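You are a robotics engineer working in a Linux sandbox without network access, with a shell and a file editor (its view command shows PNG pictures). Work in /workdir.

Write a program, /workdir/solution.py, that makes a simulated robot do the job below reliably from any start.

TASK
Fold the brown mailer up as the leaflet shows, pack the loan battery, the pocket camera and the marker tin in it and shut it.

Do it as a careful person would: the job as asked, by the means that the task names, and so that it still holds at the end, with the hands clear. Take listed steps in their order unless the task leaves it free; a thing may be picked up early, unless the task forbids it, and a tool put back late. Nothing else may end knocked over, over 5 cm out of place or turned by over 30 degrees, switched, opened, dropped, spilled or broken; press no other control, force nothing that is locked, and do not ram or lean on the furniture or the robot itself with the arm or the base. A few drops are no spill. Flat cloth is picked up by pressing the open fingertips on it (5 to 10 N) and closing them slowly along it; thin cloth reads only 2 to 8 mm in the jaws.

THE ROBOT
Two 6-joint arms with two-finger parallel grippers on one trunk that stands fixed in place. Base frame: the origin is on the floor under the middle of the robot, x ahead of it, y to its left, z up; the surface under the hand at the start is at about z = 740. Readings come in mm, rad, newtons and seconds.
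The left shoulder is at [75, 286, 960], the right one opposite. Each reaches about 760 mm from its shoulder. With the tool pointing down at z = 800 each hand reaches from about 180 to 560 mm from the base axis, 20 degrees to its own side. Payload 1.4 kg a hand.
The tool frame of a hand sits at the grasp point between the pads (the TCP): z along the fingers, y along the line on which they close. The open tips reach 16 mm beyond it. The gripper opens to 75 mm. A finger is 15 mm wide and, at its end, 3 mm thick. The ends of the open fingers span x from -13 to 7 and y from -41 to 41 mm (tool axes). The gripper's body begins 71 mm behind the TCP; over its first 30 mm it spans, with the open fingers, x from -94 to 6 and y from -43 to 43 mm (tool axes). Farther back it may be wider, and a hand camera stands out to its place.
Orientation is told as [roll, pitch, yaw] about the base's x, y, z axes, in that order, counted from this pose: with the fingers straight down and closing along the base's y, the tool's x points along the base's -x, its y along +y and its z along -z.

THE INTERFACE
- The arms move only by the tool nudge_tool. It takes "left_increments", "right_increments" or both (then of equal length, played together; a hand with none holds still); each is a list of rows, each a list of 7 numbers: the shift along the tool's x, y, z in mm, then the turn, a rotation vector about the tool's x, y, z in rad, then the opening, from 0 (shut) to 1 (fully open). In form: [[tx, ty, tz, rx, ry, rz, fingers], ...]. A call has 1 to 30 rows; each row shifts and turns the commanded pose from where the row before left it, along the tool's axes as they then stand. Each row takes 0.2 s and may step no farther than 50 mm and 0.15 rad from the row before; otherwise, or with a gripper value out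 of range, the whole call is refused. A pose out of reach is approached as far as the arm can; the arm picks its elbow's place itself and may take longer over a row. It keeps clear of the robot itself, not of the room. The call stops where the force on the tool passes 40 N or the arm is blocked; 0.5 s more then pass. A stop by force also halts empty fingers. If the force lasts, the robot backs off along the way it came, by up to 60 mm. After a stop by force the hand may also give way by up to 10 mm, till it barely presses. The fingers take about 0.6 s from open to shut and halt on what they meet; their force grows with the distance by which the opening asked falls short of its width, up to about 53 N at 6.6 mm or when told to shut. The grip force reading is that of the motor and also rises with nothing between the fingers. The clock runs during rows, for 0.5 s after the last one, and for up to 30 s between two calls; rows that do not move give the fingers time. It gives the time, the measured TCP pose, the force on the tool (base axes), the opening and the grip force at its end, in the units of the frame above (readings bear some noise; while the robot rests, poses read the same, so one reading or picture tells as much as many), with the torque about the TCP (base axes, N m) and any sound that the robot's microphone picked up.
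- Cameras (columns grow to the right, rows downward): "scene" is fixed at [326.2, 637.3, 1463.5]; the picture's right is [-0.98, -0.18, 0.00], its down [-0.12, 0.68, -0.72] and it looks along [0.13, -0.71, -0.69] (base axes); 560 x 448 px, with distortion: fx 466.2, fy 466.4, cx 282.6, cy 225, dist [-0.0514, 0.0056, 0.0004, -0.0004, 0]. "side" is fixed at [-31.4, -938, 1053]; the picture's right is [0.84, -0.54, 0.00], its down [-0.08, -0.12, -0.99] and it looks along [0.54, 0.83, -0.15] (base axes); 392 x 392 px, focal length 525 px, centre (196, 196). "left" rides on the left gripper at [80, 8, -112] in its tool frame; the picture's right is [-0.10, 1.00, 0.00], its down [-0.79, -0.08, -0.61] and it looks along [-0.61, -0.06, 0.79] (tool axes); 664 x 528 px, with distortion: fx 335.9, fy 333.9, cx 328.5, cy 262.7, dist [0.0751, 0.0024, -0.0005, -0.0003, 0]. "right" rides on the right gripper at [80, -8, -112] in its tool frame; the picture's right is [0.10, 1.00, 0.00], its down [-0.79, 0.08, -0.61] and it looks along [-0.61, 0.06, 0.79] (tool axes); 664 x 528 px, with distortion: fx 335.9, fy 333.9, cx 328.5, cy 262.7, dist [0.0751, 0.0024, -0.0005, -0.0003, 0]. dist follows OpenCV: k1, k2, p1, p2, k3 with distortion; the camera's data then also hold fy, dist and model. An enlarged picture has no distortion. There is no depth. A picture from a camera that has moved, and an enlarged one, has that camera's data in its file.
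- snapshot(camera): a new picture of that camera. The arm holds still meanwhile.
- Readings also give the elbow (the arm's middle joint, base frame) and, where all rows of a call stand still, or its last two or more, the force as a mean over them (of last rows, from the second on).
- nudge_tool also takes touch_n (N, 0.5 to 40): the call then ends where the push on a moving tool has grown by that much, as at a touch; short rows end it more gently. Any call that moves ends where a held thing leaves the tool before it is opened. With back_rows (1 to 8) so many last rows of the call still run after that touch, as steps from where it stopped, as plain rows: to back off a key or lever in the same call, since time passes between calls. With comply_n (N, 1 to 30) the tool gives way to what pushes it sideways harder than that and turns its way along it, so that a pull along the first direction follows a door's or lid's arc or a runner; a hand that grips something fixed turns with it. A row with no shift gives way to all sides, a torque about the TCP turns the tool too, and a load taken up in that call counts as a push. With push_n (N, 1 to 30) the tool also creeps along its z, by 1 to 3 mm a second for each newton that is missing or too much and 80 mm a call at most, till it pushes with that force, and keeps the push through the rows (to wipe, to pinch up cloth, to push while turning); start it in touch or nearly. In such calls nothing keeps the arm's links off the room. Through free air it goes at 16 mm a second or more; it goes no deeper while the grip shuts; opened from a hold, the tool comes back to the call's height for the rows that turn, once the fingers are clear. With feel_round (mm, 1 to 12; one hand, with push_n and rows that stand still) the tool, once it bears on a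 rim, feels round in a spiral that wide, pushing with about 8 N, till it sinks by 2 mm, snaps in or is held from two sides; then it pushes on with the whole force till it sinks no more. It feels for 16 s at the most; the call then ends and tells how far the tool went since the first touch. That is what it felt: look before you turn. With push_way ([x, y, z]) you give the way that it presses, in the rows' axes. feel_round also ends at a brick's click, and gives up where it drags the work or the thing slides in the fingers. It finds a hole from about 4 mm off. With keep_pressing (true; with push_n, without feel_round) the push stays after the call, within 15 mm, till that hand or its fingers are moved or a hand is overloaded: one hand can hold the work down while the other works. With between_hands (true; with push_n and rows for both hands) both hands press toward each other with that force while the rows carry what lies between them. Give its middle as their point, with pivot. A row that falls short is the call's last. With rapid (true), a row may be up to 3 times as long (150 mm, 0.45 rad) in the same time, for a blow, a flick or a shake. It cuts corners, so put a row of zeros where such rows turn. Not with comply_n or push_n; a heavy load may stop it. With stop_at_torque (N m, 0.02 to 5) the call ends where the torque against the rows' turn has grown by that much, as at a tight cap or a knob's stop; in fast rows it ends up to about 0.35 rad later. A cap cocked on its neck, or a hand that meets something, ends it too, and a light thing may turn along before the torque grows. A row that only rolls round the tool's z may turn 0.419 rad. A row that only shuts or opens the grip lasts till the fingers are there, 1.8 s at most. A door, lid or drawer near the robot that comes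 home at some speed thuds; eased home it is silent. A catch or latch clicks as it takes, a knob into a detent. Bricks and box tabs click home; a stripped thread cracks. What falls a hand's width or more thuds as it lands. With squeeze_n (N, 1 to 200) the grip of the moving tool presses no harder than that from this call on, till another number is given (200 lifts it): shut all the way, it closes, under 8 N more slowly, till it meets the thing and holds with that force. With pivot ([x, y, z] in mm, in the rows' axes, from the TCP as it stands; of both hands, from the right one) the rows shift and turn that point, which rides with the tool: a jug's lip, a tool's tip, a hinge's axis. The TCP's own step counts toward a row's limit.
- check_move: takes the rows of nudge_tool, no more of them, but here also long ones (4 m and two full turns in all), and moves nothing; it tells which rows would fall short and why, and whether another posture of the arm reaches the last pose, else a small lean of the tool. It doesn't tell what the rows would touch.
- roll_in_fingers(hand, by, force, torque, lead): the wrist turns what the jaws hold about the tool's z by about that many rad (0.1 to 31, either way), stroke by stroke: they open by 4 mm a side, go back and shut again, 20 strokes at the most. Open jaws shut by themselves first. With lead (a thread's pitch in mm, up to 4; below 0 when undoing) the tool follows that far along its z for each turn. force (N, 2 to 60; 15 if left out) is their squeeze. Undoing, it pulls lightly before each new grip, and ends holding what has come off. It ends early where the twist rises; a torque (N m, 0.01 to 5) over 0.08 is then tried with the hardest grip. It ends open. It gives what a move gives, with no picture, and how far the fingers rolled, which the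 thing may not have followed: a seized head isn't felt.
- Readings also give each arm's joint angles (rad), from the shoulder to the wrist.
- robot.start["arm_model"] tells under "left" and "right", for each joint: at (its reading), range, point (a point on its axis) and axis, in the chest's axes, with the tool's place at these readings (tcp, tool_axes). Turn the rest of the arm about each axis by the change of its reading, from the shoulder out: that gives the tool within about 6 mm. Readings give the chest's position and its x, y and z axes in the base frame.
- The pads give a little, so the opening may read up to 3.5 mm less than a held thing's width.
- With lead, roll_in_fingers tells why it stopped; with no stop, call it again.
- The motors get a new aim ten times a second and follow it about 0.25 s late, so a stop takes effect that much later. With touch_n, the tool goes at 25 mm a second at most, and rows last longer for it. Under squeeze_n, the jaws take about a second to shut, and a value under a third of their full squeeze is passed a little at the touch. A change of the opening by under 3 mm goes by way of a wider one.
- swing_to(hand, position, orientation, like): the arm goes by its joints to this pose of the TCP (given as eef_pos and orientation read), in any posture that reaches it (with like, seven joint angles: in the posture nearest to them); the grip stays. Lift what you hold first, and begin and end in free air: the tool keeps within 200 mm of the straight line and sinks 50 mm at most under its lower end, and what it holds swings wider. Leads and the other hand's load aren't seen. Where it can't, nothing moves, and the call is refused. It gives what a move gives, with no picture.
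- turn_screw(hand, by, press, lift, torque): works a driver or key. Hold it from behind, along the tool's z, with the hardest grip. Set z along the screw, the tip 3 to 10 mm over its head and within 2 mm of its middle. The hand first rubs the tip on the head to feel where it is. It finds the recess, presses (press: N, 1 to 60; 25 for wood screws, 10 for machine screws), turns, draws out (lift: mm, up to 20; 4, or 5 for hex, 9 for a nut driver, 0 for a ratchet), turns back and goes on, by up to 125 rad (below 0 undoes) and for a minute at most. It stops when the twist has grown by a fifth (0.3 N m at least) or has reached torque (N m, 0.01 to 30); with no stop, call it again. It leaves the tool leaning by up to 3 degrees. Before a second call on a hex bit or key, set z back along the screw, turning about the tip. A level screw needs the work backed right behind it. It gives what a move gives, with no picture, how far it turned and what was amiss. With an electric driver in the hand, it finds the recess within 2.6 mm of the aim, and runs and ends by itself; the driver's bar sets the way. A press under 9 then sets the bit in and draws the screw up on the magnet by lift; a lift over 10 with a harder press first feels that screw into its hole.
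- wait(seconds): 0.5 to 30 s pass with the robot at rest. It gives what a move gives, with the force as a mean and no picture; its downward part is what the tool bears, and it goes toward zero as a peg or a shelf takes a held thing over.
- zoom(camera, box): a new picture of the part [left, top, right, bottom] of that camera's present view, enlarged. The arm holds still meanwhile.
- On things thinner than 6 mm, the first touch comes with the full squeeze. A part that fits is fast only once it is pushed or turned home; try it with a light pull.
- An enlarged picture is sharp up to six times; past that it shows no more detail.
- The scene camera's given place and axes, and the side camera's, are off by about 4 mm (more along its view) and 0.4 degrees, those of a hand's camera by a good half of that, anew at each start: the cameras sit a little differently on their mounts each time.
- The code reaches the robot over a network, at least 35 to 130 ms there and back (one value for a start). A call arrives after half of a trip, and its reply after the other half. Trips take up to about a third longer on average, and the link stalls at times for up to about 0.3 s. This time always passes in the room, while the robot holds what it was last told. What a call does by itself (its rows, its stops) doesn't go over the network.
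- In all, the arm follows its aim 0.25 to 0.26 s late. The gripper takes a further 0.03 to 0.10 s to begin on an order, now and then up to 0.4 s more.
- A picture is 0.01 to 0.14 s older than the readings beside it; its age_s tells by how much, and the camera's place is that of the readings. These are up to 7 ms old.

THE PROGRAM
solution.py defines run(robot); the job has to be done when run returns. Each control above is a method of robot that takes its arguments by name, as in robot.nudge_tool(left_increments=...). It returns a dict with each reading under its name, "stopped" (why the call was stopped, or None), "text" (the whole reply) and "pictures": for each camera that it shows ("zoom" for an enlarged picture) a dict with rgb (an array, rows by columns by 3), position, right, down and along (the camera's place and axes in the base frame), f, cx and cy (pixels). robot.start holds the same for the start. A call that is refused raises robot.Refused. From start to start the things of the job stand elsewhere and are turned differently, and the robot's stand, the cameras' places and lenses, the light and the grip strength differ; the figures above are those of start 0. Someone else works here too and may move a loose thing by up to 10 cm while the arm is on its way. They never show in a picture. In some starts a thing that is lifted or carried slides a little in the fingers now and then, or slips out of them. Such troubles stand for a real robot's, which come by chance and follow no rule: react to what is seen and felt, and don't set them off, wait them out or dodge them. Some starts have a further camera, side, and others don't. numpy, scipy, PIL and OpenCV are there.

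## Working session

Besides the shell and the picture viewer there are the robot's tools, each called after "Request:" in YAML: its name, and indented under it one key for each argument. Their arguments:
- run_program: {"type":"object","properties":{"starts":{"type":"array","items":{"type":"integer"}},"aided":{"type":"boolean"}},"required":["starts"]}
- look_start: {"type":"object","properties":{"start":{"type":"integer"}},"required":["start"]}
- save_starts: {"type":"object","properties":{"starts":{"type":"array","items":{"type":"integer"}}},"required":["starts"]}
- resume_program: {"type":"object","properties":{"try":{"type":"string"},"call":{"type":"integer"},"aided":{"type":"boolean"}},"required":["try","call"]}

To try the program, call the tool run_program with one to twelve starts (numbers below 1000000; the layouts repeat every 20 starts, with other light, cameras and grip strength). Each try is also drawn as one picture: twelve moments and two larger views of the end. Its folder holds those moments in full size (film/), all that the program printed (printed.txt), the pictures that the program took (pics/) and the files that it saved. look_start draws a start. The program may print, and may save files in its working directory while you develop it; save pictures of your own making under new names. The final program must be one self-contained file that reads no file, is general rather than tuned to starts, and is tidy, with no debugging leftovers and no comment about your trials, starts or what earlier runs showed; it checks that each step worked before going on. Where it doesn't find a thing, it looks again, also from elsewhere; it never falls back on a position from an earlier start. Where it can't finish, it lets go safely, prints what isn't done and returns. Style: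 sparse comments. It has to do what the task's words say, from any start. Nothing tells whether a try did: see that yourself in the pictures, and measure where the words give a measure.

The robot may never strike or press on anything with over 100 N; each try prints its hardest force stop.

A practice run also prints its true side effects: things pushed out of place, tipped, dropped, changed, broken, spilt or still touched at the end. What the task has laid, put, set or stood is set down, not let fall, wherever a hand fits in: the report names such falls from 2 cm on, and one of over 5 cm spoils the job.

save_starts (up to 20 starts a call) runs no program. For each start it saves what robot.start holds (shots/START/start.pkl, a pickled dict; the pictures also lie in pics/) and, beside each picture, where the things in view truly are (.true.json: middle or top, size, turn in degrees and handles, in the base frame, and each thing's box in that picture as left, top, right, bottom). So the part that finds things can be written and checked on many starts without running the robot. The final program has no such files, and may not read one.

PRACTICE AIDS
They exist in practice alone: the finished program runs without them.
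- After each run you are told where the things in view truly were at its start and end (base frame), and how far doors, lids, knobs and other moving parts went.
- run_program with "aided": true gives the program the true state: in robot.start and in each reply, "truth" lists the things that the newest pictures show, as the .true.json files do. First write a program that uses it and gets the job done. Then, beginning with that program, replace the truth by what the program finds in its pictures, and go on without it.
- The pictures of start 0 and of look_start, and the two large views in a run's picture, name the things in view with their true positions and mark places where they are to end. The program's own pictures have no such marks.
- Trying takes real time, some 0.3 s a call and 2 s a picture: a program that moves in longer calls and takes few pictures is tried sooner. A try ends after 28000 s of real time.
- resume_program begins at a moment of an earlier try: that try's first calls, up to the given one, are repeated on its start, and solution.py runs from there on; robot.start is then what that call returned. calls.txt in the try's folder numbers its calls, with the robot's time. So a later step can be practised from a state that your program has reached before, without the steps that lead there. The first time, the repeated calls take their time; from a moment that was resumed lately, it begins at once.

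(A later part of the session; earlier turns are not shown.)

```bash
cd /workdir/dev; cat i_fold.py
```

```text
# ---------------------------------------------------------------- folding

LID_ATTITUDE = (78, 76, -90)
FRONT_ATTITUDE = (45, 38, 45)
EAR_KEYS = {'front': ((-18, 25, 33, -80), (20, 28, 35, -80), (60, 55, 45, -80), (110, 75, 57, -90), (148, 80, 60, -90)),
            'back': ((-18, 95, 48, -90), (45, 75, 50, -90), (100, 58, 57, -90), (148, 50, 58, -90))}
ROLL_FROM_RAISED = ((35, 15, 55), (50, 25, 48), (65, 32, 42), (80, 40, 35), (90, 50, 25), (90, 60, 10))
ROLL_FROM_FLAT = ((25, 0, 62), (37, 0, 56), (50, 0, 50), (65, 2, 43), (80, 5, 36), (90, 15, 30), (90, 30, 25), (90, 45, 18),
                  (90, 60, 10))


def rolled(angles, s):
    return angles['top' + MARK[s]] + angles['inner' + MARK[s]]


def hold_flap(bench, s, force=15):
    bench.hold(s, (135, 0), (55, 42, -45), 45, 0.0, force)


def straddle(bench, s):
    """Holds the box with the fingers wide apart, so that it cannot turn."""
    bench.hold(s, (100, 1), (0, 37, 0), 90, 0.92)


def catch_flap(bench, s, v, force):
    """Pushes on a side flap's edge and carries it up by friction, till the crease of the wall top gives."""
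    def at(angle, radius):
        out, up = way(angle)
        return bench.tip(s, (95.7 + radius * out, v, radius * up), (0, 0, 0))

    def press(angle, along, lift=0.0):
        out, up = way(angle)
        return bench.push(s, -along * out - lift * up, 0, lift * out - along * up)
    bench.bring(s, at(0, 115), 0.0, 12)
    bench.go(s, -2 * UP, (at(0, 108.5), press(0, force, -2)), step=12)
    bench.go(s, *[(at(a, r), press(a, f, 0.3)) for a, r, f in ((5, 107, force), (15, 105, force), (22, 103, 2.6), (30, 99, 2.3), (40, 93, 2))],
             step=4)
    bench.go(s, (at(25, 112), FREE), at(25, 135), step=10)
    bench.angles['top' + MARK[s]] = 15


def lift_flap(bench, s, *holder):
    tries = itertools.cycle(((22, 3.0), (5, 3.6), (30, 2.6), (-12, 4.0)))

    def act():
        bench.hold(-s, *holder)
        catch_flap(bench, s, *next(tries))
    bench.ensure('lift a side flap', lambda a: rolled(a, s) > 12, act, {'top' + MARK[s]: (0, 50)}, 12)


def pinch_flap(bench, s):
    """Takes hold of a raised side flap; returns the hand's pose."""
    T = bench.tip(s, (174, 0, 27), (90, 45, -90))
    bench.bring(s, T @ pose(p=[0, 0, -35]), 0.8, 10)
    bench.go(s, T, step=12)
    bench.pinch(s, 50)
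    return T


def beside_lid(bench, s):
    bench.bring(s, bench.tip(s, (155, 152, 32), LID_ATTITUDE), 0.0, 25, 60)


def slip_under_lid(bench, s):
    bench.go(s, *[bench.tip(s, (u, v, 32), LID_ATTITUDE) for u, v in ((125, 168), (90, 175), (62, 175))], step=12)


def prop_up(bench, s):
    """One hand tilts the blank about its front edge, so that the other can slip its fingers under the lid."""
    pinch = pinch_flap(bench, s)

    def tilted(angle, back=0.0, lift=0.0):
        turned = about(apply(bench.place, [0, -103, 0]), bench.place[:3, 0] * np.radians(angle)) @ pinch
        return shifted(turned, bench.push(s, 0, -back, lift))
    beside_lid(bench, -s)
    bench.go(s, tilted(29, 10, 10), step=8, turn=0.05)
    show(bench, 'lifted')
    slip_under_lid(bench, -s)
    bench.go(s, tilted(14, 10), tilted(8), step=6, turn=0.04)
    bench.go(s, 0.7, tilted(8) @ pose(p=[0, 0, -60]), step=12)
    show(bench, 'propped')


def under_lid(bench, s, crease, angle, force=0.0):
    """The pose and push with which the fingers turn the lid, and all up to the crease, about that crease."""
    if crease == 'front':
        return bench.behind(s, 'lid', {crease: angle}, (60, 155), LID_ATTITUDE, force, 'front')
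    T, push = bench.behind(s, 'lid', {crease: angle}, (60, np.interp(angle, (60, 110), (158, 136))), LID_ATTITUDE, force)
    return shifted(T, max(0, TABLE + 32 - apply(T, TIP)[2]) * UP), push


def bend_by_lid(bench, s, crease, start, most, end, force, seconds):
    bench.go(s, *[under_lid(bench, s, crease, a, force) for a in range(start, most + 1, 4)], step=13)
    show(bench, crease + ' over')
    bench.rig.wait(seconds)
    bench.go(s, *[under_lid(bench, s, crease, a) for a in np.linspace(most - 8, end, 10)], step=16)


def start_creases(bench, s):
    """Gives the front and the back crease a first bend, so that the walls stand off the table. The fingers stay under the lid."""
    lift_flap(bench, -s, (10, 22), (85, 50, -90))
    prop_up(bench, -s)
    if bench.angles['front'] < 15:
        bench.hold(-s, (-10, -71), (55, 34, 30))
        bend_by_lid(bench, s, 'front', 18, 80, 15, 0.5, 5)
        bench.angles['front'] = 33
    bench.hold(-s, *BASE_HOLD, 50)
    bend_by_lid(bench, s, 'back', 34, 82, 18, 0.9, 3)
    bench.angles.update({'back': 38, 'wing' + MARK[s]: 19})
    bench.holds[s] = 'lid'
    bench.shift(-s, 20, -15, 40)


def raise_back(bench, s):
    if s not in bench.holds and bench.angles['back'] < 30:
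        start_creases(bench, s)
    hold_flap(bench, -s)
    if s not in bench.holds:
        beside_lid(bench, s)
        slip_under_lid(bench, s)
    bend_by_lid(bench, s, 'back', min(70, int(bench.angles['back'])), 160, 72, 0.9, 25)
    bench.angles.update(back=88, lid=6)
    bench.shift(s, 120, 0, 0)


def swing(bench, s, panel, spot, keys, force=0.0, step=8):
    """Follows a panel round its crease with the shut fingers. Keys are (angle, heading, lean, twist)."""
    keys = np.array(keys, float)
    ways = np.vstack([np.linspace(a, b, int(np.ceil(abs(b - a).max() / 8)) + 1)[1:] for a, b in zip(keys, keys[1:])])
    bench.go(s, *[bench.behind(s, panel, {**bench.angles, panel: angle}, spot, attitude, force) for angle, *attitude in ways], step=step)


def raise_front(bench, s, u=-80):
    """Takes the front wall up by its edge, then over by its face."""
    bench.hold(-s, (122, 15), (55, 50, -70), 45)
    start = min(bench.angles['front'], 62)
    points = apply(inv(bench.place) @ bench.tip(s, (u, 0, 0), FRONT_ATTITUDE), FINGERS)
    rise = min(17.0, 51.7 * way(start)[1] - 6)
    ahead = points[abs(points[:, 2] - rise) < 2, 1].max()

    def at(angle, radius, press=0.0, lift=0.0):
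        out, up = way(angle)
        return (bench.tip(s, (u, -51 - radius * out - ahead, radius * up - rise), FRONT_ATTITUDE),
                bench.push(s, 0, press * out + lift * up, lift * out - press * up))
    bench.bring(s, at(start - 2, 68)[0], 0.0, 20)
    bench.go(s, at(start, 51.7, 1.2, 0.2), *[at(a, 51.7, 0.8, 1.2) for a in np.arange(start + 8, 71, 8)], step=6)
    swing(bench, s, 'front', (u, -92), ((70, *FRONT_ATTITUDE), (160, *FRONT_ATTITUDE)), 2.6, 6)
    show(bench, 'front over')
    bench.rig.wait(25)
    swing(bench, s, 'front', (u, -92), ((160, *FRONT_ATTITUDE), (70, *FRONT_ATTITUDE)), 0, 14)
    bench.angles['front'] = 88


def bend_wing(bench, s, goal):
    """Pinches a wing and turns it to an angle, from where it springs part of the way back."""
    name, lid = 'wing' + MARK[s], panel_frames(bench.angles)['lid']
    start = bench.angles[name]

    def at(angle, radius=13):
        out, up = way(angle)
        return bench.tip(s, apply(lid, [87.4 + radius * out, 150, CARD / 2 + radius * up]), (90 - angle, 66, 0), (-2, 0, 15.6))
    bench.bring(s, at(start, 58), 0.7, 10)
    bench.go(s, at(start), step=15)
    bench.pinch(s)
    bench.go(s, *[at(a) for a in np.linspace(start, goal, 8)])
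    end = bench.angles[name] = start + 0.6 * (goal - start)
    bench.go(s, at(end), 0.25, at(end, 62))


def fold_ear(bench, s, wall):
    straddle(bench, -s)
    panel, keys = wall + ' ear' + MARK[s], EAR_KEYS[wall]
    spot = (129, 65 if wall == 'back' else -65)
    first = bench.behind(s, panel, {**bench.angles, panel: keys[0][0]}, spot, keys[0][1:])[0]
    bench.bring(s, shifted(first, bench.push(s, 45, 0, 8)), 0.0, 20, 70)
    bench.go(s, first, step=12)
    swing(bench, s, panel, spot, keys, 0.4)
    show(bench, panel + ' over')
    bench.rig.wait(8)
    swing(bench, s, panel, spot, (keys[-1], keys[-2], (80, *keys[-2][1:])))
    bench.angles[panel] = 85
    bench.shift(s, 55, 0, 25)


def square_wall(bench, s, wall):
    """Pushes the front or the back wall upright."""
    straddle(bench, -s)
    panel, spot, attitude = ('front', (55, -92), FRONT_ATTITUDE) if wall == 'front' else ('lid', (55, 125), LID_ATTITUDE)
    first = bench.behind(s, panel, {wall: min(66, bench.angles[wall] - 12)}, spot, attitude)[0]
    aside = shifted(first, bench.push(s, 120, 0, 0) if wall == 'back' else 45 * UP)
    bench.bring(s, aside, 0.0, 0, 90)
    bench.go(s, first)
    bench.go(s, *[bench.behind(s, panel, {wall: a}, spot, attitude, f) for a, f in ((80, 0.4), (88, 1.0), (94, 1.6))], step=4)
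    show(bench, wall + ' pushed')
    bench.rig.wait(4)
    bench.go(s, (first, FREE), aside, step=15)
    bench.angles[wall] = 86


def on_side(outer, turned, radius, off=0.0):
    """A point at some distance along the inner wall and off its outer face, and that face's normal."""
    F = panel_frames({'outer+': outer, 'top+': min(turned, 90), 'inner+': max(turned - 90, 0)})['inner+']
    return apply(F, [152.6 + radius, -8, CARD / 2 - off]), -F[:3, 2]


def astride(outward):
    return 0, 35, 0, outward


BASE_HOLD = ((42, -3), (60, 35, 5))


def raise_side(bench, s):
    """Pinches the inner wall and pulls the outer wall up by it."""
    def at(outer, turned):
        return bench.tip(s, on_side(outer, turned, 32)[0], astride(90 - outer - turned))
    if bench.angles['outer' + MARK[s]] < 10:
        lift_flap(bench, s, *BASE_HOLD)
    bench.hold(-s, *BASE_HOLD)
    start = max(0, bench.angles['outer' + MARK[s]] - 5)
    bench.bring(s, at(start, 45 - start * 0.4) @ pose(p=[0, 0, -35]), 0.7, 10)
    bench.go(s, at(start, 45 - start * 0.4), step=12)
    bench.pinch(s)
    bench.go(s, *[at(a, 45 - a * 0.4) for a in np.linspace(start, 90, 10)], step=8)
    show(bench, 'raised')
    bench.go(s, at(70, 15), at(55, 20), step=10)
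    bench.go(s, 0.5, at(55, 20) @ pose(p=[0, 0, -45]))
    bench.angles['outer' + MARK[s]] = 40


def rolling(bench, s, outer, turned, outward, spare=None, force=1.3):
    point, normal = on_side(outer, turned, np.interp(turned, (30, 60), (36, 31)), 1.5 if spare else 3.5)
    width = 0 if spare is None else max(0, (96.5 + spare - point[0]) / way(outward)[0])
    return (bench.tip(s, point, astride(outward), (0, width / 2 + 1.2, 15.6)), width / 75,
            bench.push(s, *(-force * normal - [0.4, 0, 0])))


def roll_side(bench, s, keys):
    """The leading finger rolls the inner wall over, the other comes down outside; the jaws shut and draw the tab home."""
    rig, hand = bench.rig, HAND[s]
    bench.go(s, *[rolling(bench, s, *k) for k in keys], step=7)
    show(bench, 'over')
    bench.go(s, rolling(bench, s, 90, 62, 10, 20), step=3)
    bench.go(s, rolling(bench, s, 90, 66, 27, 20), rolling(bench, s, 90, 78, 26, 4, 1.6), step=3, turn=0.06)
    show(bench, 'astride', hand)
    bench.go(s, *[rolling(bench, s, 90, turned, outward, 3.5, 2.0)
                  for turned, outward in ((90, 22), (105, 16), (120, 11), (133, 7), (146, 4), (158, 2))], step=5)
    show(bench, 'down', hand)
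    shut, clicks = bench.tip(s, (93.5, -5, 19), astride(0)), rig.clicks
    rig.play({hand: rig.line(hand, (shut, 0.12, FREE), step=3) + [(shut, 0.0, FREE)] * 8}, squeeze_n=50)
    for pull in (0, 6, 10):
        if rig.width(hand) > 8:
            rig.play({hand: [(shut, 0.0, pull * UP)] * 8})
    show(bench, 'shut %.1f %s' % (rig.width(hand), bench.reached(s)), hand)
    rig.play({hand: [(shut, 0.0, -f * UP) for f in (0, 0, 0, 4, 8, 11, 14, 16, 18, 18)]}, squeeze_n=8)
    show(bench, 'drawn %.1f %s' % (rig.width(hand), bench.reached(s)), hand)
    bench.go(s, (bench.tip(s, (93.5, -5, bench.reached(s)[2]), astride(0)), FREE), 0.25)
    bench.shift(s, 0, -12, 60)
    bench.angles.update({'outer' + MARK[s]: 80, 'top' + MARK[s]: 80, 'inner' + MARK[s]: 80})
    if rig.clicks > clicks:
        locked(bench, s)


def locked(bench, s):
    names = [name + MARK[s] for name in ('outer', 'top', 'inner', 'front ear', 'back ear')]
    bench.angles.update(dict.fromkeys(names, 90.0))
    bench.locked += names


def clamp(bench, s, v=-18, height=32, lean=46, press=8):
    """Holds the box by a finished side wall."""
    if bench.holds.get(s) != height:
        bench.bring(s, bench.tip(s, (93.5, v, height), (0, lean, 0)), 0.35, 72 - height)
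        bench.rig.grasp(HAND[s], 25)
        bench.go(s, -press * UP)
        bench.holds[s] = height


def unclamp(bench, s):
    if s in bench.holds:
        bench.go(s, FREE, 0.3)
        bench.shift(s, 0, -12, 60)


def roll_raised_side(bench, s):
    bench.bring(s, shifted(rolling(bench, s, *ROLL_FROM_RAISED[0])[0], bench.push(s, 25, 0, -3)), 0.0, 25, 60)
    roll_side(bench, s, ROLL_FROM_RAISED)


def first_side(bench, s):
    outer = 'outer' + MARK[s]
    bench.ensure('raise the first side wall', lambda a: a[outer] > 28, lambda: raise_side(bench, s), side_ranges(s, 70, 60))
    bench.hold(-s, *BASE_HOLD)
    roll_raised_side(bench, s)


def second_side(bench, s):
    """The other hand tilts the box by its finished wall, so that the fingers get under the flat flap."""
    clamp(bench, -s, -5, 16, 35, 16)
    if bench.angles['outer' + MARK[s]] > 35:
        return roll_raised_side(bench, s)
    flat, first = bench.rig[HAND[-s]].target, rolling(bench, s, 16, 0, 66)[0]
    bench.bring(s, shifted(first, bench.push(s, 50, 0, 0)), 0.0, 20, 80)
    bench.go(-s, FREE, about(apply(bench.place, [-96.5 * s, 0, 0]), -s * bench.place[:3, 1] * np.radians(13)) @ flat, turn=0.04)
    show(bench, 'tilted')
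    bench.go(s, first, step=12)
    bench.go(-s, flat, -16 * UP, turn=0.04)
    show(bench, 'under')
    roll_side(bench, s, ROLL_FROM_FLAT)


def side_ranges(s, outer, turned):
    return {'outer' + MARK[s]: (0, outer), 'top' + MARK[s]: (0, turned)}


def fold_back(bench, s):
    wing = 'wing' + MARK[s]
    bench.ensure('start the front and back creases', lambda a: a['front'] > 14 and a['back'] > 22, lambda: start_creases(bench, s),
                 {'front': (0, 60), 'back': (0, 70), wing: (0, 50), 'top' + MARK[-s]: (0, 50)})
    bench.ensure('raise the back wall', lambda a: a['back'] > 78, lambda: raise_back(bench, s), {'back': (20, 110), wing: (0, 50)})


def straighten_wing(bench, s):
    straddle(bench, -s)
    bend_wing(bench, s, -14)


def fold_front_and_ears(bench, s):
    wing = 'wing' + MARK[s]
    bench.ensure('raise the front wall', lambda a: a['front'] > 78, lambda: raise_front(bench, s), {'front': (0, 115)})
    bench.angles[wing] = np.clip(bench.angles[wing], 12, 24)
    bench.ensure('straighten the wing', lambda a: a[wing] < 9, lambda: straighten_wing(bench, s), {wing: (-25, 50)}, 2, False)
    for side in (s, -s):
        for wall in ('front', 'back'):
            ear = wall + ' ear' + MARK[side]
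            bench.ensure(f'fold the {HAND[side]} {wall} ear', lambda a: a[ear] > 70, lambda: fold_ear(bench, side, wall),
                         {wall: (65, 105), ear: (0, 120)})
        if side == s:
            straddle(bench, s)
            bench.shift(-s, 0, -40, 70)
    for wall in ('front', 'back'):
        bench.ensure(f'square the {wall} wall', lambda a: a[wall] > 85, lambda: square_wall(bench, -s, wall), {wall: (65, 105)}, 2, False)
    bench.shift(s, 0, -40, 70)
    bench.inspect()


def fold_sides(bench, s):
    for side, act in ((-s, first_side), (s, second_side)):
        outer = 'outer' + MARK[side]
        bench.ensure(f'lock the {HAND[side]} side wall', lambda a: outer in bench.locked, lambda: act(bench, side),
                     side_ranges(side, 95, 180), 5, False)
        if bench.angles[outer] < 82 or rolled(bench.angles, side) < 165:
            raise Unfinished(f'could not lock the {HAND[side]} side wall')
        locked(bench, side)
        if side == -s:
            bench.shift(s, 25, -8, 50)
            bench.shift(s, 65, -4, 30)
    unclamp(bench, -s)
```

```bash
cd /workdir/dev; cat d_rig.py; cat b_model.py; cat k_job.py; cat x11.py; cat x12.py
```

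```text
# ---------------------------------------------------------------- the two arms

class Unfinished(Exception):
    """The job cannot be finished."""


class Mishap(Exception):
    """A step went wrong; it may be tried again."""


# An arm's errors: joint offsets, tool, base, link lengths, sag under its weight, play in the first joint.
ERROR_SPREAD = np.r_[[0.02, 0.02, 0.02, 0.05, 0.05, 0.05], [1.5] * 3, [0.004] * 3, [5, 5, 3, 0.008, 0.008, 1e-4], [1.5] * 2,
                     [0.001, 0.002, 0.004, 0.004], 0.001]
ERROR_USUAL = np.r_[np.zeros(6), -1, np.zeros(13), [0.0005, 0.002, 0.004, 0.001], -0.0015]
SLACK = np.radians([0.15, 0.32, 0.3, 0.24, 0.22, 0.21])
TIP = vec(0, 0, 15.6)
FREE = np.zeros(3)


class Arm:
    """One arm's command and its calibration. Poses are true poses in the base frame unless named otherwise."""
    contact = TIP
    lost = False
    trims = 0

    def __init__(self, hand, start):
        self.hand = hand
        self.command = reading_of(start, hand)
        self.mount = inv(self.command) @ View(start['pictures'][hand]).given
        self.error = ERROR_USUAL.copy()
        self.lead = np.zeros(6)
        self.trim = np.zeros(6)
        self.aim = self.q = joints_of(start, hand)
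        self.grip = 1.0
        self.push = np.zeros(3)

    def true(self, q, error=None, way=0.0):
        e = self.error if error is None else error
        sag = np.r_[e[24] * way, e[20:24] * (weight_torques(q) - [0, 9, 4, 0, 0, 0])[1:5], 0]
        return chain(self.hand, q + e[:6] + sag, e[12:18], e[18:20])[-1] @ nudged(e[6:12])

    def solve(self, T):
        """Joint readings for a pose, and their margin to the limits."""
        q = inverse(self.hand, T)[0] - self.error[:6]
        for _ in range(3):
            q, margin = inverse(self.hand, T @ inv(self.true(q)) @ forward(self.hand, q))
        return q, margin

    @property
    def way(self):
        return self.lead[0] / SLACK[0]

    @property
    def pose(self):
        return self.true(self.q, way=self.way)

    @property
    def target(self):
        return self.true(self.aim)

    def row(self, T, grip, push):
        """The nudge row to a pose. Each joint's aim leads by its friction, and by what the push at the tips needs."""
        q = self.solve(T)[0]
        self.lead = np.clip(self.lead + 2 * (q - self.aim), -SLACK, SLACK)
        give = push @ jacobian(self.hand, q, self.contact) / 1000 / STIFFNESS
        command = forward(self.hand, np.clip(q + self.lead + self.trim + give, JOINT_LOW, JOINT_HIGH))
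        step = inv(self.command) @ command
        shift, turn = step[:3, 3], rotvec(step[:3, :3])
        share = min(1.0, 49 / (np.linalg.norm(shift) + 1e-9), 0.148 / (np.linalg.norm(turn) + 1e-9))
        self.command = self.command @ pose(rot(share * turn), share * shift)
        self.aim, self.grip, self.push = q, grip, push
        return [float(x) for x in (*(share * shift), *(share * turn), np.clip(grip, 0, 1))]


class Rig:
    def __init__(self, robot):
        self.robot = robot
        self.reply = robot.start
        self.arms = {hand: Arm(hand, robot.start) for hand in HANDS}
        self.gains = {}
        self.sightings, self.places = [], []
        self.clicks, self.dropped = 0, None
        self.scene = View(robot.start['pictures']['scene']).given
        self.scene_error = np.eye(4)

    def __getitem__(self, hand):
        return self.arms[hand]

    def read(self, reply):
        self.reply = reply
        self.clicks += 'click' in str(reply.get('heard'))
        for hand, arm in self.arms.items():
            arm.q = (joints_of(reply, hand) + inverse(hand, reading_of(reply, hand))[0]) / 2

    def play(self, paths, **options):
        """Runs lists of (pose, opening, push), one a row."""
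        count = max(len(path) for path in paths.values())
        for first in range(0, count, 30):
            rows = {hand + '_increments': [self[hand].row(*path[min(i, len(path) - 1)])
                                           for i in range(first, min(count, first + 30))]
                    for hand, path in paths.items()}
            self.read(self.robot.nudge_tool(**rows, **options))
            for hand, arm in self.arms.items():
                arm.lost |= hand + ' hand out of reach' in self.reply['text']
            if self.reply['stopped']:
                return self.carry_on(paths, first)

    def carry_on(self, paths, first):
        """A stop makes both arms' commands their measured poses. Where only a grip was lost, the rest is played all the same."""
        why = self.reply['stopped']
        for hand, arm in self.arms.items():
            arm.command, arm.lost = reading_of(self.reply, hand), True
        if 'left the tool' not in why:
            for arm in self.arms.values():
                arm.aim, arm.lead, arm.push = arm.q, np.zeros(6), FREE
            raise Mishap(why)
        note('LEFT', why[:40])
        self.dropped = self['left' if 'left hand' in why else 'right'].pose
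        done = first + int(re.search(r'\d+', why).group())
        rest = {hand: paths.get(hand, [(arm.target, arm.grip, arm.push)]) for hand, arm in self.arms.items()}
        self.play({hand: path[done:] or path[-1:] for hand, path in rest.items()})

    def wait(self, seconds):
        self.read(self.robot.wait(seconds=seconds))

    def settle(self, hand):
        """In free air: brings the arm to where it was sent, and trims its command by what the readings show."""
        arm = self[hand]
        for attempt in range(6):
            goal = arm.target
            distance = gap(goal, arm.pose)[0]
            loaded = arm.grip == 0 and self.width(hand) > 10
            if not arm.lost and distance < (12 if loaded else 6):
                if not loaded:
                    arm.trim = arm.trim + (arm.aim - arm.q) * max(0.15, 1 / (arm.trims + 2))
                    arm.trims += 1
                return
            note('settle', hand, arm.lost, round(distance, 1))
            if attempt % 3 == 2 or arm.lost and attempt:
                arm.command = forward(hand, arm.q + arm.lead + arm.trim)
                arm.aim, arm.lost, arm.trims = arm.q, False, 0
                self.move(hand, goal)
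            self.wait(0.8)
        if gap(arm.target, arm.pose)[0] > 15:
            raise Mishap('the arm does not get there')

    def line(self, hand, *stops, step=25, turn=0.11):
        """Straight legs through the stops. A stop is a pose, an opening, a push, or a tuple of those."""
        arm = self[hand]
        now, path = [arm.grip, arm.push, arm.target], []
        for stop in stops:
            new = list(now)
            for part in stop if isinstance(stop, tuple) else (stop,):
                new[np.ndim(part)] = part
            distance, angle = gap(now[2], new[2])
            n = int(np.ceil(max(distance / step, angle / turn, abs(new[0] - now[0]) * 3, np.linalg.norm(new[1] - now[1]) / 4, 0.5)))
            path += [(blend(now[2], new[2], t), now[0] + (new[0] - now[0]) * t, now[1] + (new[1] - now[1]) * t)
                     for t in np.arange(1, n + 1) / n]
            now = new
        return path

    def sweep(self, hand, goal, grip=None, start=None):
        """A path that is straight in the joint angles."""
        arm = self[hand]
        a, b = arm.aim if start is None else arm.solve(start)[0], arm.solve(goal)[0]
        fine = [arm.true(q) for q in np.linspace(a, b, 9)]
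        steps = np.array([gap(A, B) for A, B in zip(fine, fine[1:])])
        n = int(np.ceil(max(8 * (steps / [38, 0.125]).max(), abs(b - a).max() / 0.16, 0.5)))
        low = min(fine[0][2, 3], fine[-1][2, 3]) - TABLE
        return [(raised(arm.true(q), low), arm.grip if grip is None else grip, FREE) for q in np.linspace(a, b, n + 1)[1:]]

    def move(self, hand, *stops, **pace):
        self.play({hand: self.line(hand, *stops, **pace)})

    def force(self, hand):
        return np.array(self.reply[hand + '_contact_force'], float)

    def width(self, hand):
        return self.reply[hand + '_grip_width']

    def grasp(self, hand, squeeze):
        """Shuts the fingers where they are; returns the width of what they hold."""
        self.play({hand: [(self[hand].target, 0.0, FREE)] * 6}, squeeze_n=squeeze)
        return self.width(hand)

    def look(self, camera, spot=None, radius=None):
        """A picture of a camera; of the scene camera also one that is enlarged round a spot."""
        if spot is None:
            picture = self.robot.snapshot(camera=camera)['pictures'][camera]
        else:
            whole = View(self.robot.start['pictures'][camera], self.scene_error @ self.scene)
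            size = vec(*whole.rgb.shape[1::-1]) - 1
            half = size * min(0.5, radius * whole.focal[0] / np.linalg.norm(spot - whole.place[:3, 3]) / size[1])
            middle = np.clip(whole.project(spot), half, size - half)
            picture = self.robot.zoom(camera=camera, box=np.r_[middle - half, middle + half].tolist())['pictures']['zoom']
        if camera not in self.gains:
            self.gains[camera] = colour_gains(View(picture))
        view = View(picture, None, self.gains[camera])
        view.place = self[camera].pose @ self[camera].mount if camera in HANDS else self.scene_error @ view.given
        return view

    def calibrate(self, blank):
        """Fits the arms' errors and the blank's places to all sightings; returns its newest place."""
        n, places = len(ERROR_SPREAD), self.places + [blank]
        noise = np.diag(np.r_[np.full(3, 0.4), np.full(3, 0.0015)] ** 2)

        def place(index, y):
            return places[index] @ planar(*(y * [8, 8, 0.016]), 0)

        def miss(sighting, y):
            hand, q, way, index, seen, _ = sighting
            camera = self[hand].true(q, ERROR_USUAL + y[:n] * ERROR_SPREAD, way) @ self[hand].mount
            return difference(inv(camera) @ place(index, y[n:]) @ inv(seen))
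        x = np.r_[np.concatenate([(self[hand].error - ERROR_USUAL) / ERROR_SPREAD for hand in HANDS]), np.zeros(3 * len(places))]
        for turn in range(5):
            normal, slope, sizes = np.eye(len(x)), x.copy(), []
            for sighting in self.sightings:
                own = np.r_[HANDS.index(sighting[0]) * n + np.arange(n), 2 * n + 3 * sighting[3] + np.arange(3)]
                r = miss(sighting, x[own])
                J = np.column_stack([miss(sighting, x[own] + d) - r for d in 0.01 * np.eye(n + 3)]) / 0.01
                weight = np.linalg.inv(sighting[5] + noise)
                sizes.append(np.sqrt(r @ weight @ r / 6))
                weight /= 1 + (sizes[-1] / 3) ** 2 if turn > 1 else 1
                normal[np.ix_(own, own)] += J.T @ weight @ J
                slope[own] += J.T @ weight @ r
            x -= np.linalg.solve(normal, slope)
        for hand, y in zip(HANDS, x[:2 * n].reshape(2, n)):
            self[hand].error = ERROR_USUAL + y * ERROR_SPREAD
        note('misfit', len(sizes), np.sort(sizes))
        self.places = [place(i, y) for i, y in enumerate(x[2 * n:].reshape(-1, 3))]
        return self.places[-1]


def raised(T, height):
    return shifted(T, max(0, TABLE + height - T[2, 3]) * UP)


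def tool_axes(z, x):
    z = unit(z)
    x = unit(np.asarray(x, float) - z * np.dot(x, z))
    return np.column_stack([x, np.cross(z, x), z])


def leaning(heading, lean, twist=0.0):
    """Tool axes, in degrees: the fingers lean toward a heading; untwisted, the camera trails that heading."""
    return rot([0, 0, np.radians(heading)]) @ rot([0, -np.radians(lean), 0]) @ rot([0, 0, np.radians(twist)]) @ DOWN_AXES


def parked(hand):
    return pose(leaning(0, 0), [290, 330 * SIDE[hand], 960])


# ---------------------------------------------------------------- the mailer
# Mailer frame: origin on the table under the middle of the base, u along the front wall, v toward the lid.
# A panel on the +u side is named with '+', its mirror image with '-'.

CARD = 1.6


def symmetric(half):
    return half + [(-u, v) for u, v in half[::-1]]


def make_panels():
    ear = [(93.4, 53.2), (136, 53.2), (140.5, 58), (140.5, 85), (116, 99.5), (93.4, 101)]
    middle = {
        'base': (None, (0, 51), (-1, 0), symmetric([(95.7, -51), (95.7, 51)])),
        'front': ('base', (0, -51), (-1, 0), symmetric([(5, -93), (9, -96.5), (10.5, -102.7), (93.4, -102.7), (93.4, -51)])),
        'back': ('base', (0, 51), (1, 0), symmetric([(93.4, 51), (93.4, 102.8)])),
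        'lid': ('back', (0, 102.8), (1, 0), symmetric([(87.4, 102.8), (87.4, 202.2)])),
        'tuck': ('lid', (0, 202.2), (1, 0), symmetric([(83.3, 202.2), (83.3, 231), (81, 239), (74, 246.5), (65, 248.9)]))}
    sides = {
        'front ear': ('front', 93.4, [(u, -v) for u, v in ear[::-1]]),
        'back ear': ('back', 93.4, ear),
        'outer': ('base', 95.7, [(95.7, -51.6), (147.7, -51.6), (147.7, 51.6), (95.7, 51.6)]),
        'top': ('outer', 147.7, [(147.7, -48.7), (152.6, -48.5), (152.6, 48.5), (147.7, 48.7)]),
        'inner': ('top', 152.6, [(152.6, -48.5), (203.3, -45.4), (203.3, 45.4), (152.6, 48.5)]),
        'wing': ('lid', 87.4, [(87.4, 104), (96, 106), (107, 113), (116, 123), (124, 134), (131.4, 147), (131.4, 182),
                               (87.4, 197.6)])}
    panels = {name: (parent, vec(*at, CARD / 2), vec(*axis, 0), np.array(outline, float))
              for name, (parent, at, axis, outline) in middle.items()}
    for s, mark in ((1, '+'), (-1, '-')):
        for name, (parent, u, outline) in sides.items():
            panels[name + mark] = (parent + mark if parent in sides else parent, vec(s * u, 0, CARD / 2), vec(0, -s, 0),
                                   (np.array(outline, float) * [s, 1])[::s])
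    return panels


PANELS = make_panels()


def panel_frames(angles):
    """Where each panel lies in the mailer frame, given the crease angles in degrees."""
    frames = {}
    for name, (parent, at, axis, _) in PANELS.items():
        frames[name] = frames.get(parent, np.eye(4)) @ about(at, axis * np.radians(angles.get(name, 0)))
    return frames


def edge_samples(outline, step):
    points, normals = [], []
    for a, b in zip(outline, np.roll(outline, -1, 0)):
        length = np.linalg.norm(b - a)
        if length > 8:
            d = (b - a) / length
            n = max(1, int((length - 5) / step))
            for t in 2.5 + (np.arange(n) + 0.5) / n * (length - 5):
                points.append([*(a + d * t), 0])
                normals.append([d[1], -d[0], 0])
    return np.array(points), np.array(normals)


def inside(outline, p):
    a, b = outline[:, None], np.roll(outline, -1, 0)[:, None]
    rise = b[..., 1] - a[..., 1]
    cross = a[..., 0] + (p[:, 1] - a[..., 1]) * (b[..., 0] - a[..., 0]) / np.where(rise == 0, 1e-9, rise)
    return (((a[..., 1] > p[:, 1]) != (b[..., 1] > p[:, 1])) & (p[:, 0] < cross)).sum(0) % 2 == 1


def blank_rim():
    parts = [edge_samples(panel[3], 5) for panel in PANELS.values()]
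    points, normals = (np.vstack(x) for x in zip(*parts))
    free = ~np.any([inside(panel[3], points + k * normals) for panel in PANELS.values() for k in (1, 6)], 0)
    return points[free] + [0, 0, CARD], normals[free]


RIM, RIM_NORMALS = blank_rim()


# ---------------------------------------------------------------- the job

SLOTS = {'battery': (-1, 50.5, 3), 'camera': (1, 52.5, 4), 'tin': (1, 2, 8)}


def slide_to(bench, goal, zones):
    """Clears the way and drags the mailer to the goal; it turns where it has room to."""
    for attempt in range(8):
        distance, angle = gap(bench.place, goal)
        if distance < 10 + attempt and angle < 0.05 + 0.008 * attempt:
            return
        stop = goal
        if angle > 0.7:
            middle = apply(goal, BLANK_MIDDLE)
            stop = shifted(goal, [min(0, bench.table.edge + 165 - middle[0]), 0, 0])
        swept = [(on_the_way(bench.place, stop, t), 1, BLANK_ZONES) for t in np.linspace(0, 1, 13)]
        clear_zones(bench, swept, zones)
        try:
            drag(bench, stop, bench.table.edge)
        except Mishap as mishap:
            print('While trying to slide the mailer:', mishap)
            bench.let_go()
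        bench.inspect()
    if gap(bench.place, goal)[0] > 25 or gap(bench.place, goal)[1] > 0.15:
        raise Unfinished('could not slide the mailer into place')


def realign(bench):
    """Brings the mailer back to where it is worked on: by a finished wall, or under the fingertips."""
    rig, angles = bench.rig, bench.angles
    u, v, *_, yaw = difference(inv(bench.home) @ bench.place)
    walls = [s for s in HAND if 'outer' + MARK[s] in bench.locked]
    if abs(u) < 30 and abs(v) < 20 and abs(yaw) < 0.14 or 12 < angles['back'] < 55:
        return
    if not walls and max(angles['outer+'], angles['outer-']) > 12:
        return
    note('realign', round(u), round(v), round(yaw * 57))
    bench.let_go()
    if angles['back'] < 55:
        return slide_to(bench, bench.home, [])
    if walls:
        sides, press = [min(walls, key=lambda s: distance_to(HAND[s], apply(bench.place, [150 * s, 0, 0])))], 0
        bench.watch(-sides[0])
        clamp(bench, sides[0], press=0)
    else:
        sides, press = list(HAND), 5
        for s in sides:
            hold_flap(bench, s, press)
    shares, paths = np.linspace(0, 1.05, int((np.hypot(u, v) + 140 * abs(yaw)) / 9) + 3), {}
    for hand in map(HAND.get, sides):
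        poses = [blend(bench.place, bench.home, t) @ inv(bench.place) @ rig[hand].target for t in shares]
        push = max(0.8, 0.65 * press) * unit(poses[-1][:3, 3] - poses[0][:3, 3]) - press * UP
        paths[hand] = [(T, 0.0, push) for T in poses] + [(poses[-1], 0.0, -press * UP)]
    rig.play(paths)
    bench.place = bench.home
    bench.let_go()
    bench.inspect()


def packed(bench, name):
    u, v, _ = np.abs(apply(inv(bench.place) @ bench.things[name], footprint(bench.shapes[name]))).max(0)
    return u < 92 and v < 54


def pack(bench, name):
    """Sets a thing down in its slot, with the hand leaning away from the lid and from the nearer side wall."""
    locate(bench, name)
    for _ in range(3):
        if not grasps(bench, name, bench.things[name], True):
            move_aside(bench, name, [(bench.place, 1, ((-170, 170, -90, 110),))])
            locate(bench, name)
    if not grasps(bench, name, bench.things[name], True):
        raise Mishap('it cannot be grasped')
    _, s, turn, lean = grasps(bench, name, bench.things[name], True)[0]
    side, u, v = SLOTS[name]
    v -= 9 * way(turn)[0] * (name == 'camera')
    place = bench.place @ planar(side * u, v, np.radians(90 - turn), CARD)
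    carry(bench, name, (s, turn, lean), place, True, -4 * side * (u > 20))
    bench.shift(s, 15, -25, 25)


def pack_all(bench):
    for name in THINGS:
        for _ in range(4):
            bench.inspect()
            try:
                pack(bench, name)
                show(bench, 'packed ' + name)
                break
            except Mishap as mishap:
                print('While trying to pack the ' + name + ':', mishap)
                bench.let_go()
            for s in HAND:
                go_round(bench, s)
        else:
            raise Unfinished('could not pack the ' + name)
    bench.inspect()


def set_up(bench):
    """Finds the mat and the things; returns the side that leads in folding, and where to fold the back and the rest."""
    rig = bench.rig
    views = [rig.look('scene')]
    for hand in HANDS:
        views += [view for x in (380, 600) for *_, view in take_views(rig, hand, vec(x, 240 * SIDE[hand], TABLE), ((340, 0, 0),))]
    table = bench.table = Table(views, bench.place)
    for name in THINGS:
        fits = [(fit, view) for view in views[1:] for fit in [find_thing(bench, view, name)] if fit is not None]
        if fits:
            bench.things[name], _, bench.shapes[name] = max(fits, key=lambda x: x[0][1] - gap(x[0][0], x[1].place)[0] / 1500)[0]
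    for name in THINGS:
        if name not in bench.things:
            locate(bench, name)
    y = np.clip(table.middle / 4, -15, 25)
    first, second = (planar(x, y, -np.pi / 2) for x in (np.clip(405, table.edge + 100, table.edge + 150), max(405, table.edge + 72)))
    return 1 if table.middle < -30 else -1, first, second


def prepare(bench):
    s, first, second = set_up(bench)
    note('table', bench.table.edge, bench.table.right, bench.table.left, s, first[:2, 3])
    slide_to(bench, first, [(first, s, BACK_ZONES), (second, s, SIDE_ZONES)])
    clear_zones(bench, [(bench.place, s, BACK_ZONES)], [(second, s, SIDE_ZONES)])
    clear_zones(bench, [(bench.place, s, BACK_ZONES), (bench.place, s, SIDE_ZONES)][:1 + (gap(first, second)[0] < 15)])
    bench.place = resurvey(bench.rig, bench.place)
    bench.home = first
    anchor(bench)
    bench.inspect()
    return s, second


def fold_and_pack(bench, s, second):
    fold_back(bench, s)
    bench.home = second
    clear_zones(bench, [(second if gap(bench.place, second)[0] > 20 else bench.place, s, SIDE_ZONES)])
    fold_front_and_ears(bench, s)
    fold_sides(bench, s)
    pack_all(bench)
    shut(bench, s)
def run(robot):
    def job():
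        spy=fresh(robot); rig=Rig(spy); b=Bench(rig,survey(rig)); anchor(b)
        s,second=prepare(b); b.lead,b.second=s,second; save(b,'prepared'); show(b,'prepared')
        fold_and_pack(b,s,second)
    guarded(job)
def trial(b,s,face,tilt,f0,down,keep,step,v=22,top=13,pause=0):
    rig=b.rig; hand=HAND[s]; spy=rig.robot
    att={'y':(0,0,0,tilt),'p':(0,0,0,tilt),'x':(0,0,-90,tilt),'d':(0,0,-45,tilt)}[face]
    c={'y':(0,2.4,15.6),'p':(0,-20,15.6),'x':(6,0,15.6),'d':(6,2.4,15.6)}[face]
    grip=40/75 if face=='p' else 0.0
    def at(a,r):
        o,u=way(a); return b.tip(s,(95.7+r*o,v,r*u),att,c)
    def press(a,along,lift=0.):
        o,u=way(a); return b.push(s,-along*o-lift*u,0,lift*o-along*u)
    if getattr(b,'first',1): b.bring(s,at(0,112),grip,12); b.first=0
    else: b.go(s,(shifted(at(0,113),14*UP),grip),step=25); rig.settle(hand); b.go(s,at(0,112),step=12)
    b.go(s,-down*UP,(at(0,106.1),press(0,f0,-down)),step=12)
    e=b.reached(s,c); F=rig.force(hand)@b.place[:3,:3]
    b.go(s,*[press(0,keep,-0.3)]*pause,*[(at(a,r),press(a,keep,0.3)) for a,r in ((5,104.6),(top,103))],step=step)
    e2=b.reached(s,c); rig.look(hand); a=tangles(spy,0); m=MARK[s]
    tot=a.get('outer'+m,0)+(a.get('top'+m,0)+a.get('inner'+m,0))/2
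    print(face,tilt,f0,down,keep,step,pause,'| edge',e[[0,2]]-[203.3,0],'F',F[[0,2]],'| r %.1f'%np.hypot(e2[0]-95.7,e2[2]),'lift %.1f'%tot,'OK' if tot>6 else '')
    b.go(s,(at(top-3,118),FREE),step=20)
    return tot>6
def run(robot):
    b=resume(robot,'56s18',109); s=-1
    def job():
        b.hold(-s,(10,22),(85,50,-90))
        for face,tilts in (('y',(0,-4,5)),('x',(0,-4,3)),('p',(0,4)),('d',(0,))):
            for tilt in tilts:
                for args in ((4.2,2,2,3),(3,2,3,3),(4.2,3,4,3),(3,2,2.5,9)):
                    trial(b,s,face,tilt,*args)
    guarded(job)
```

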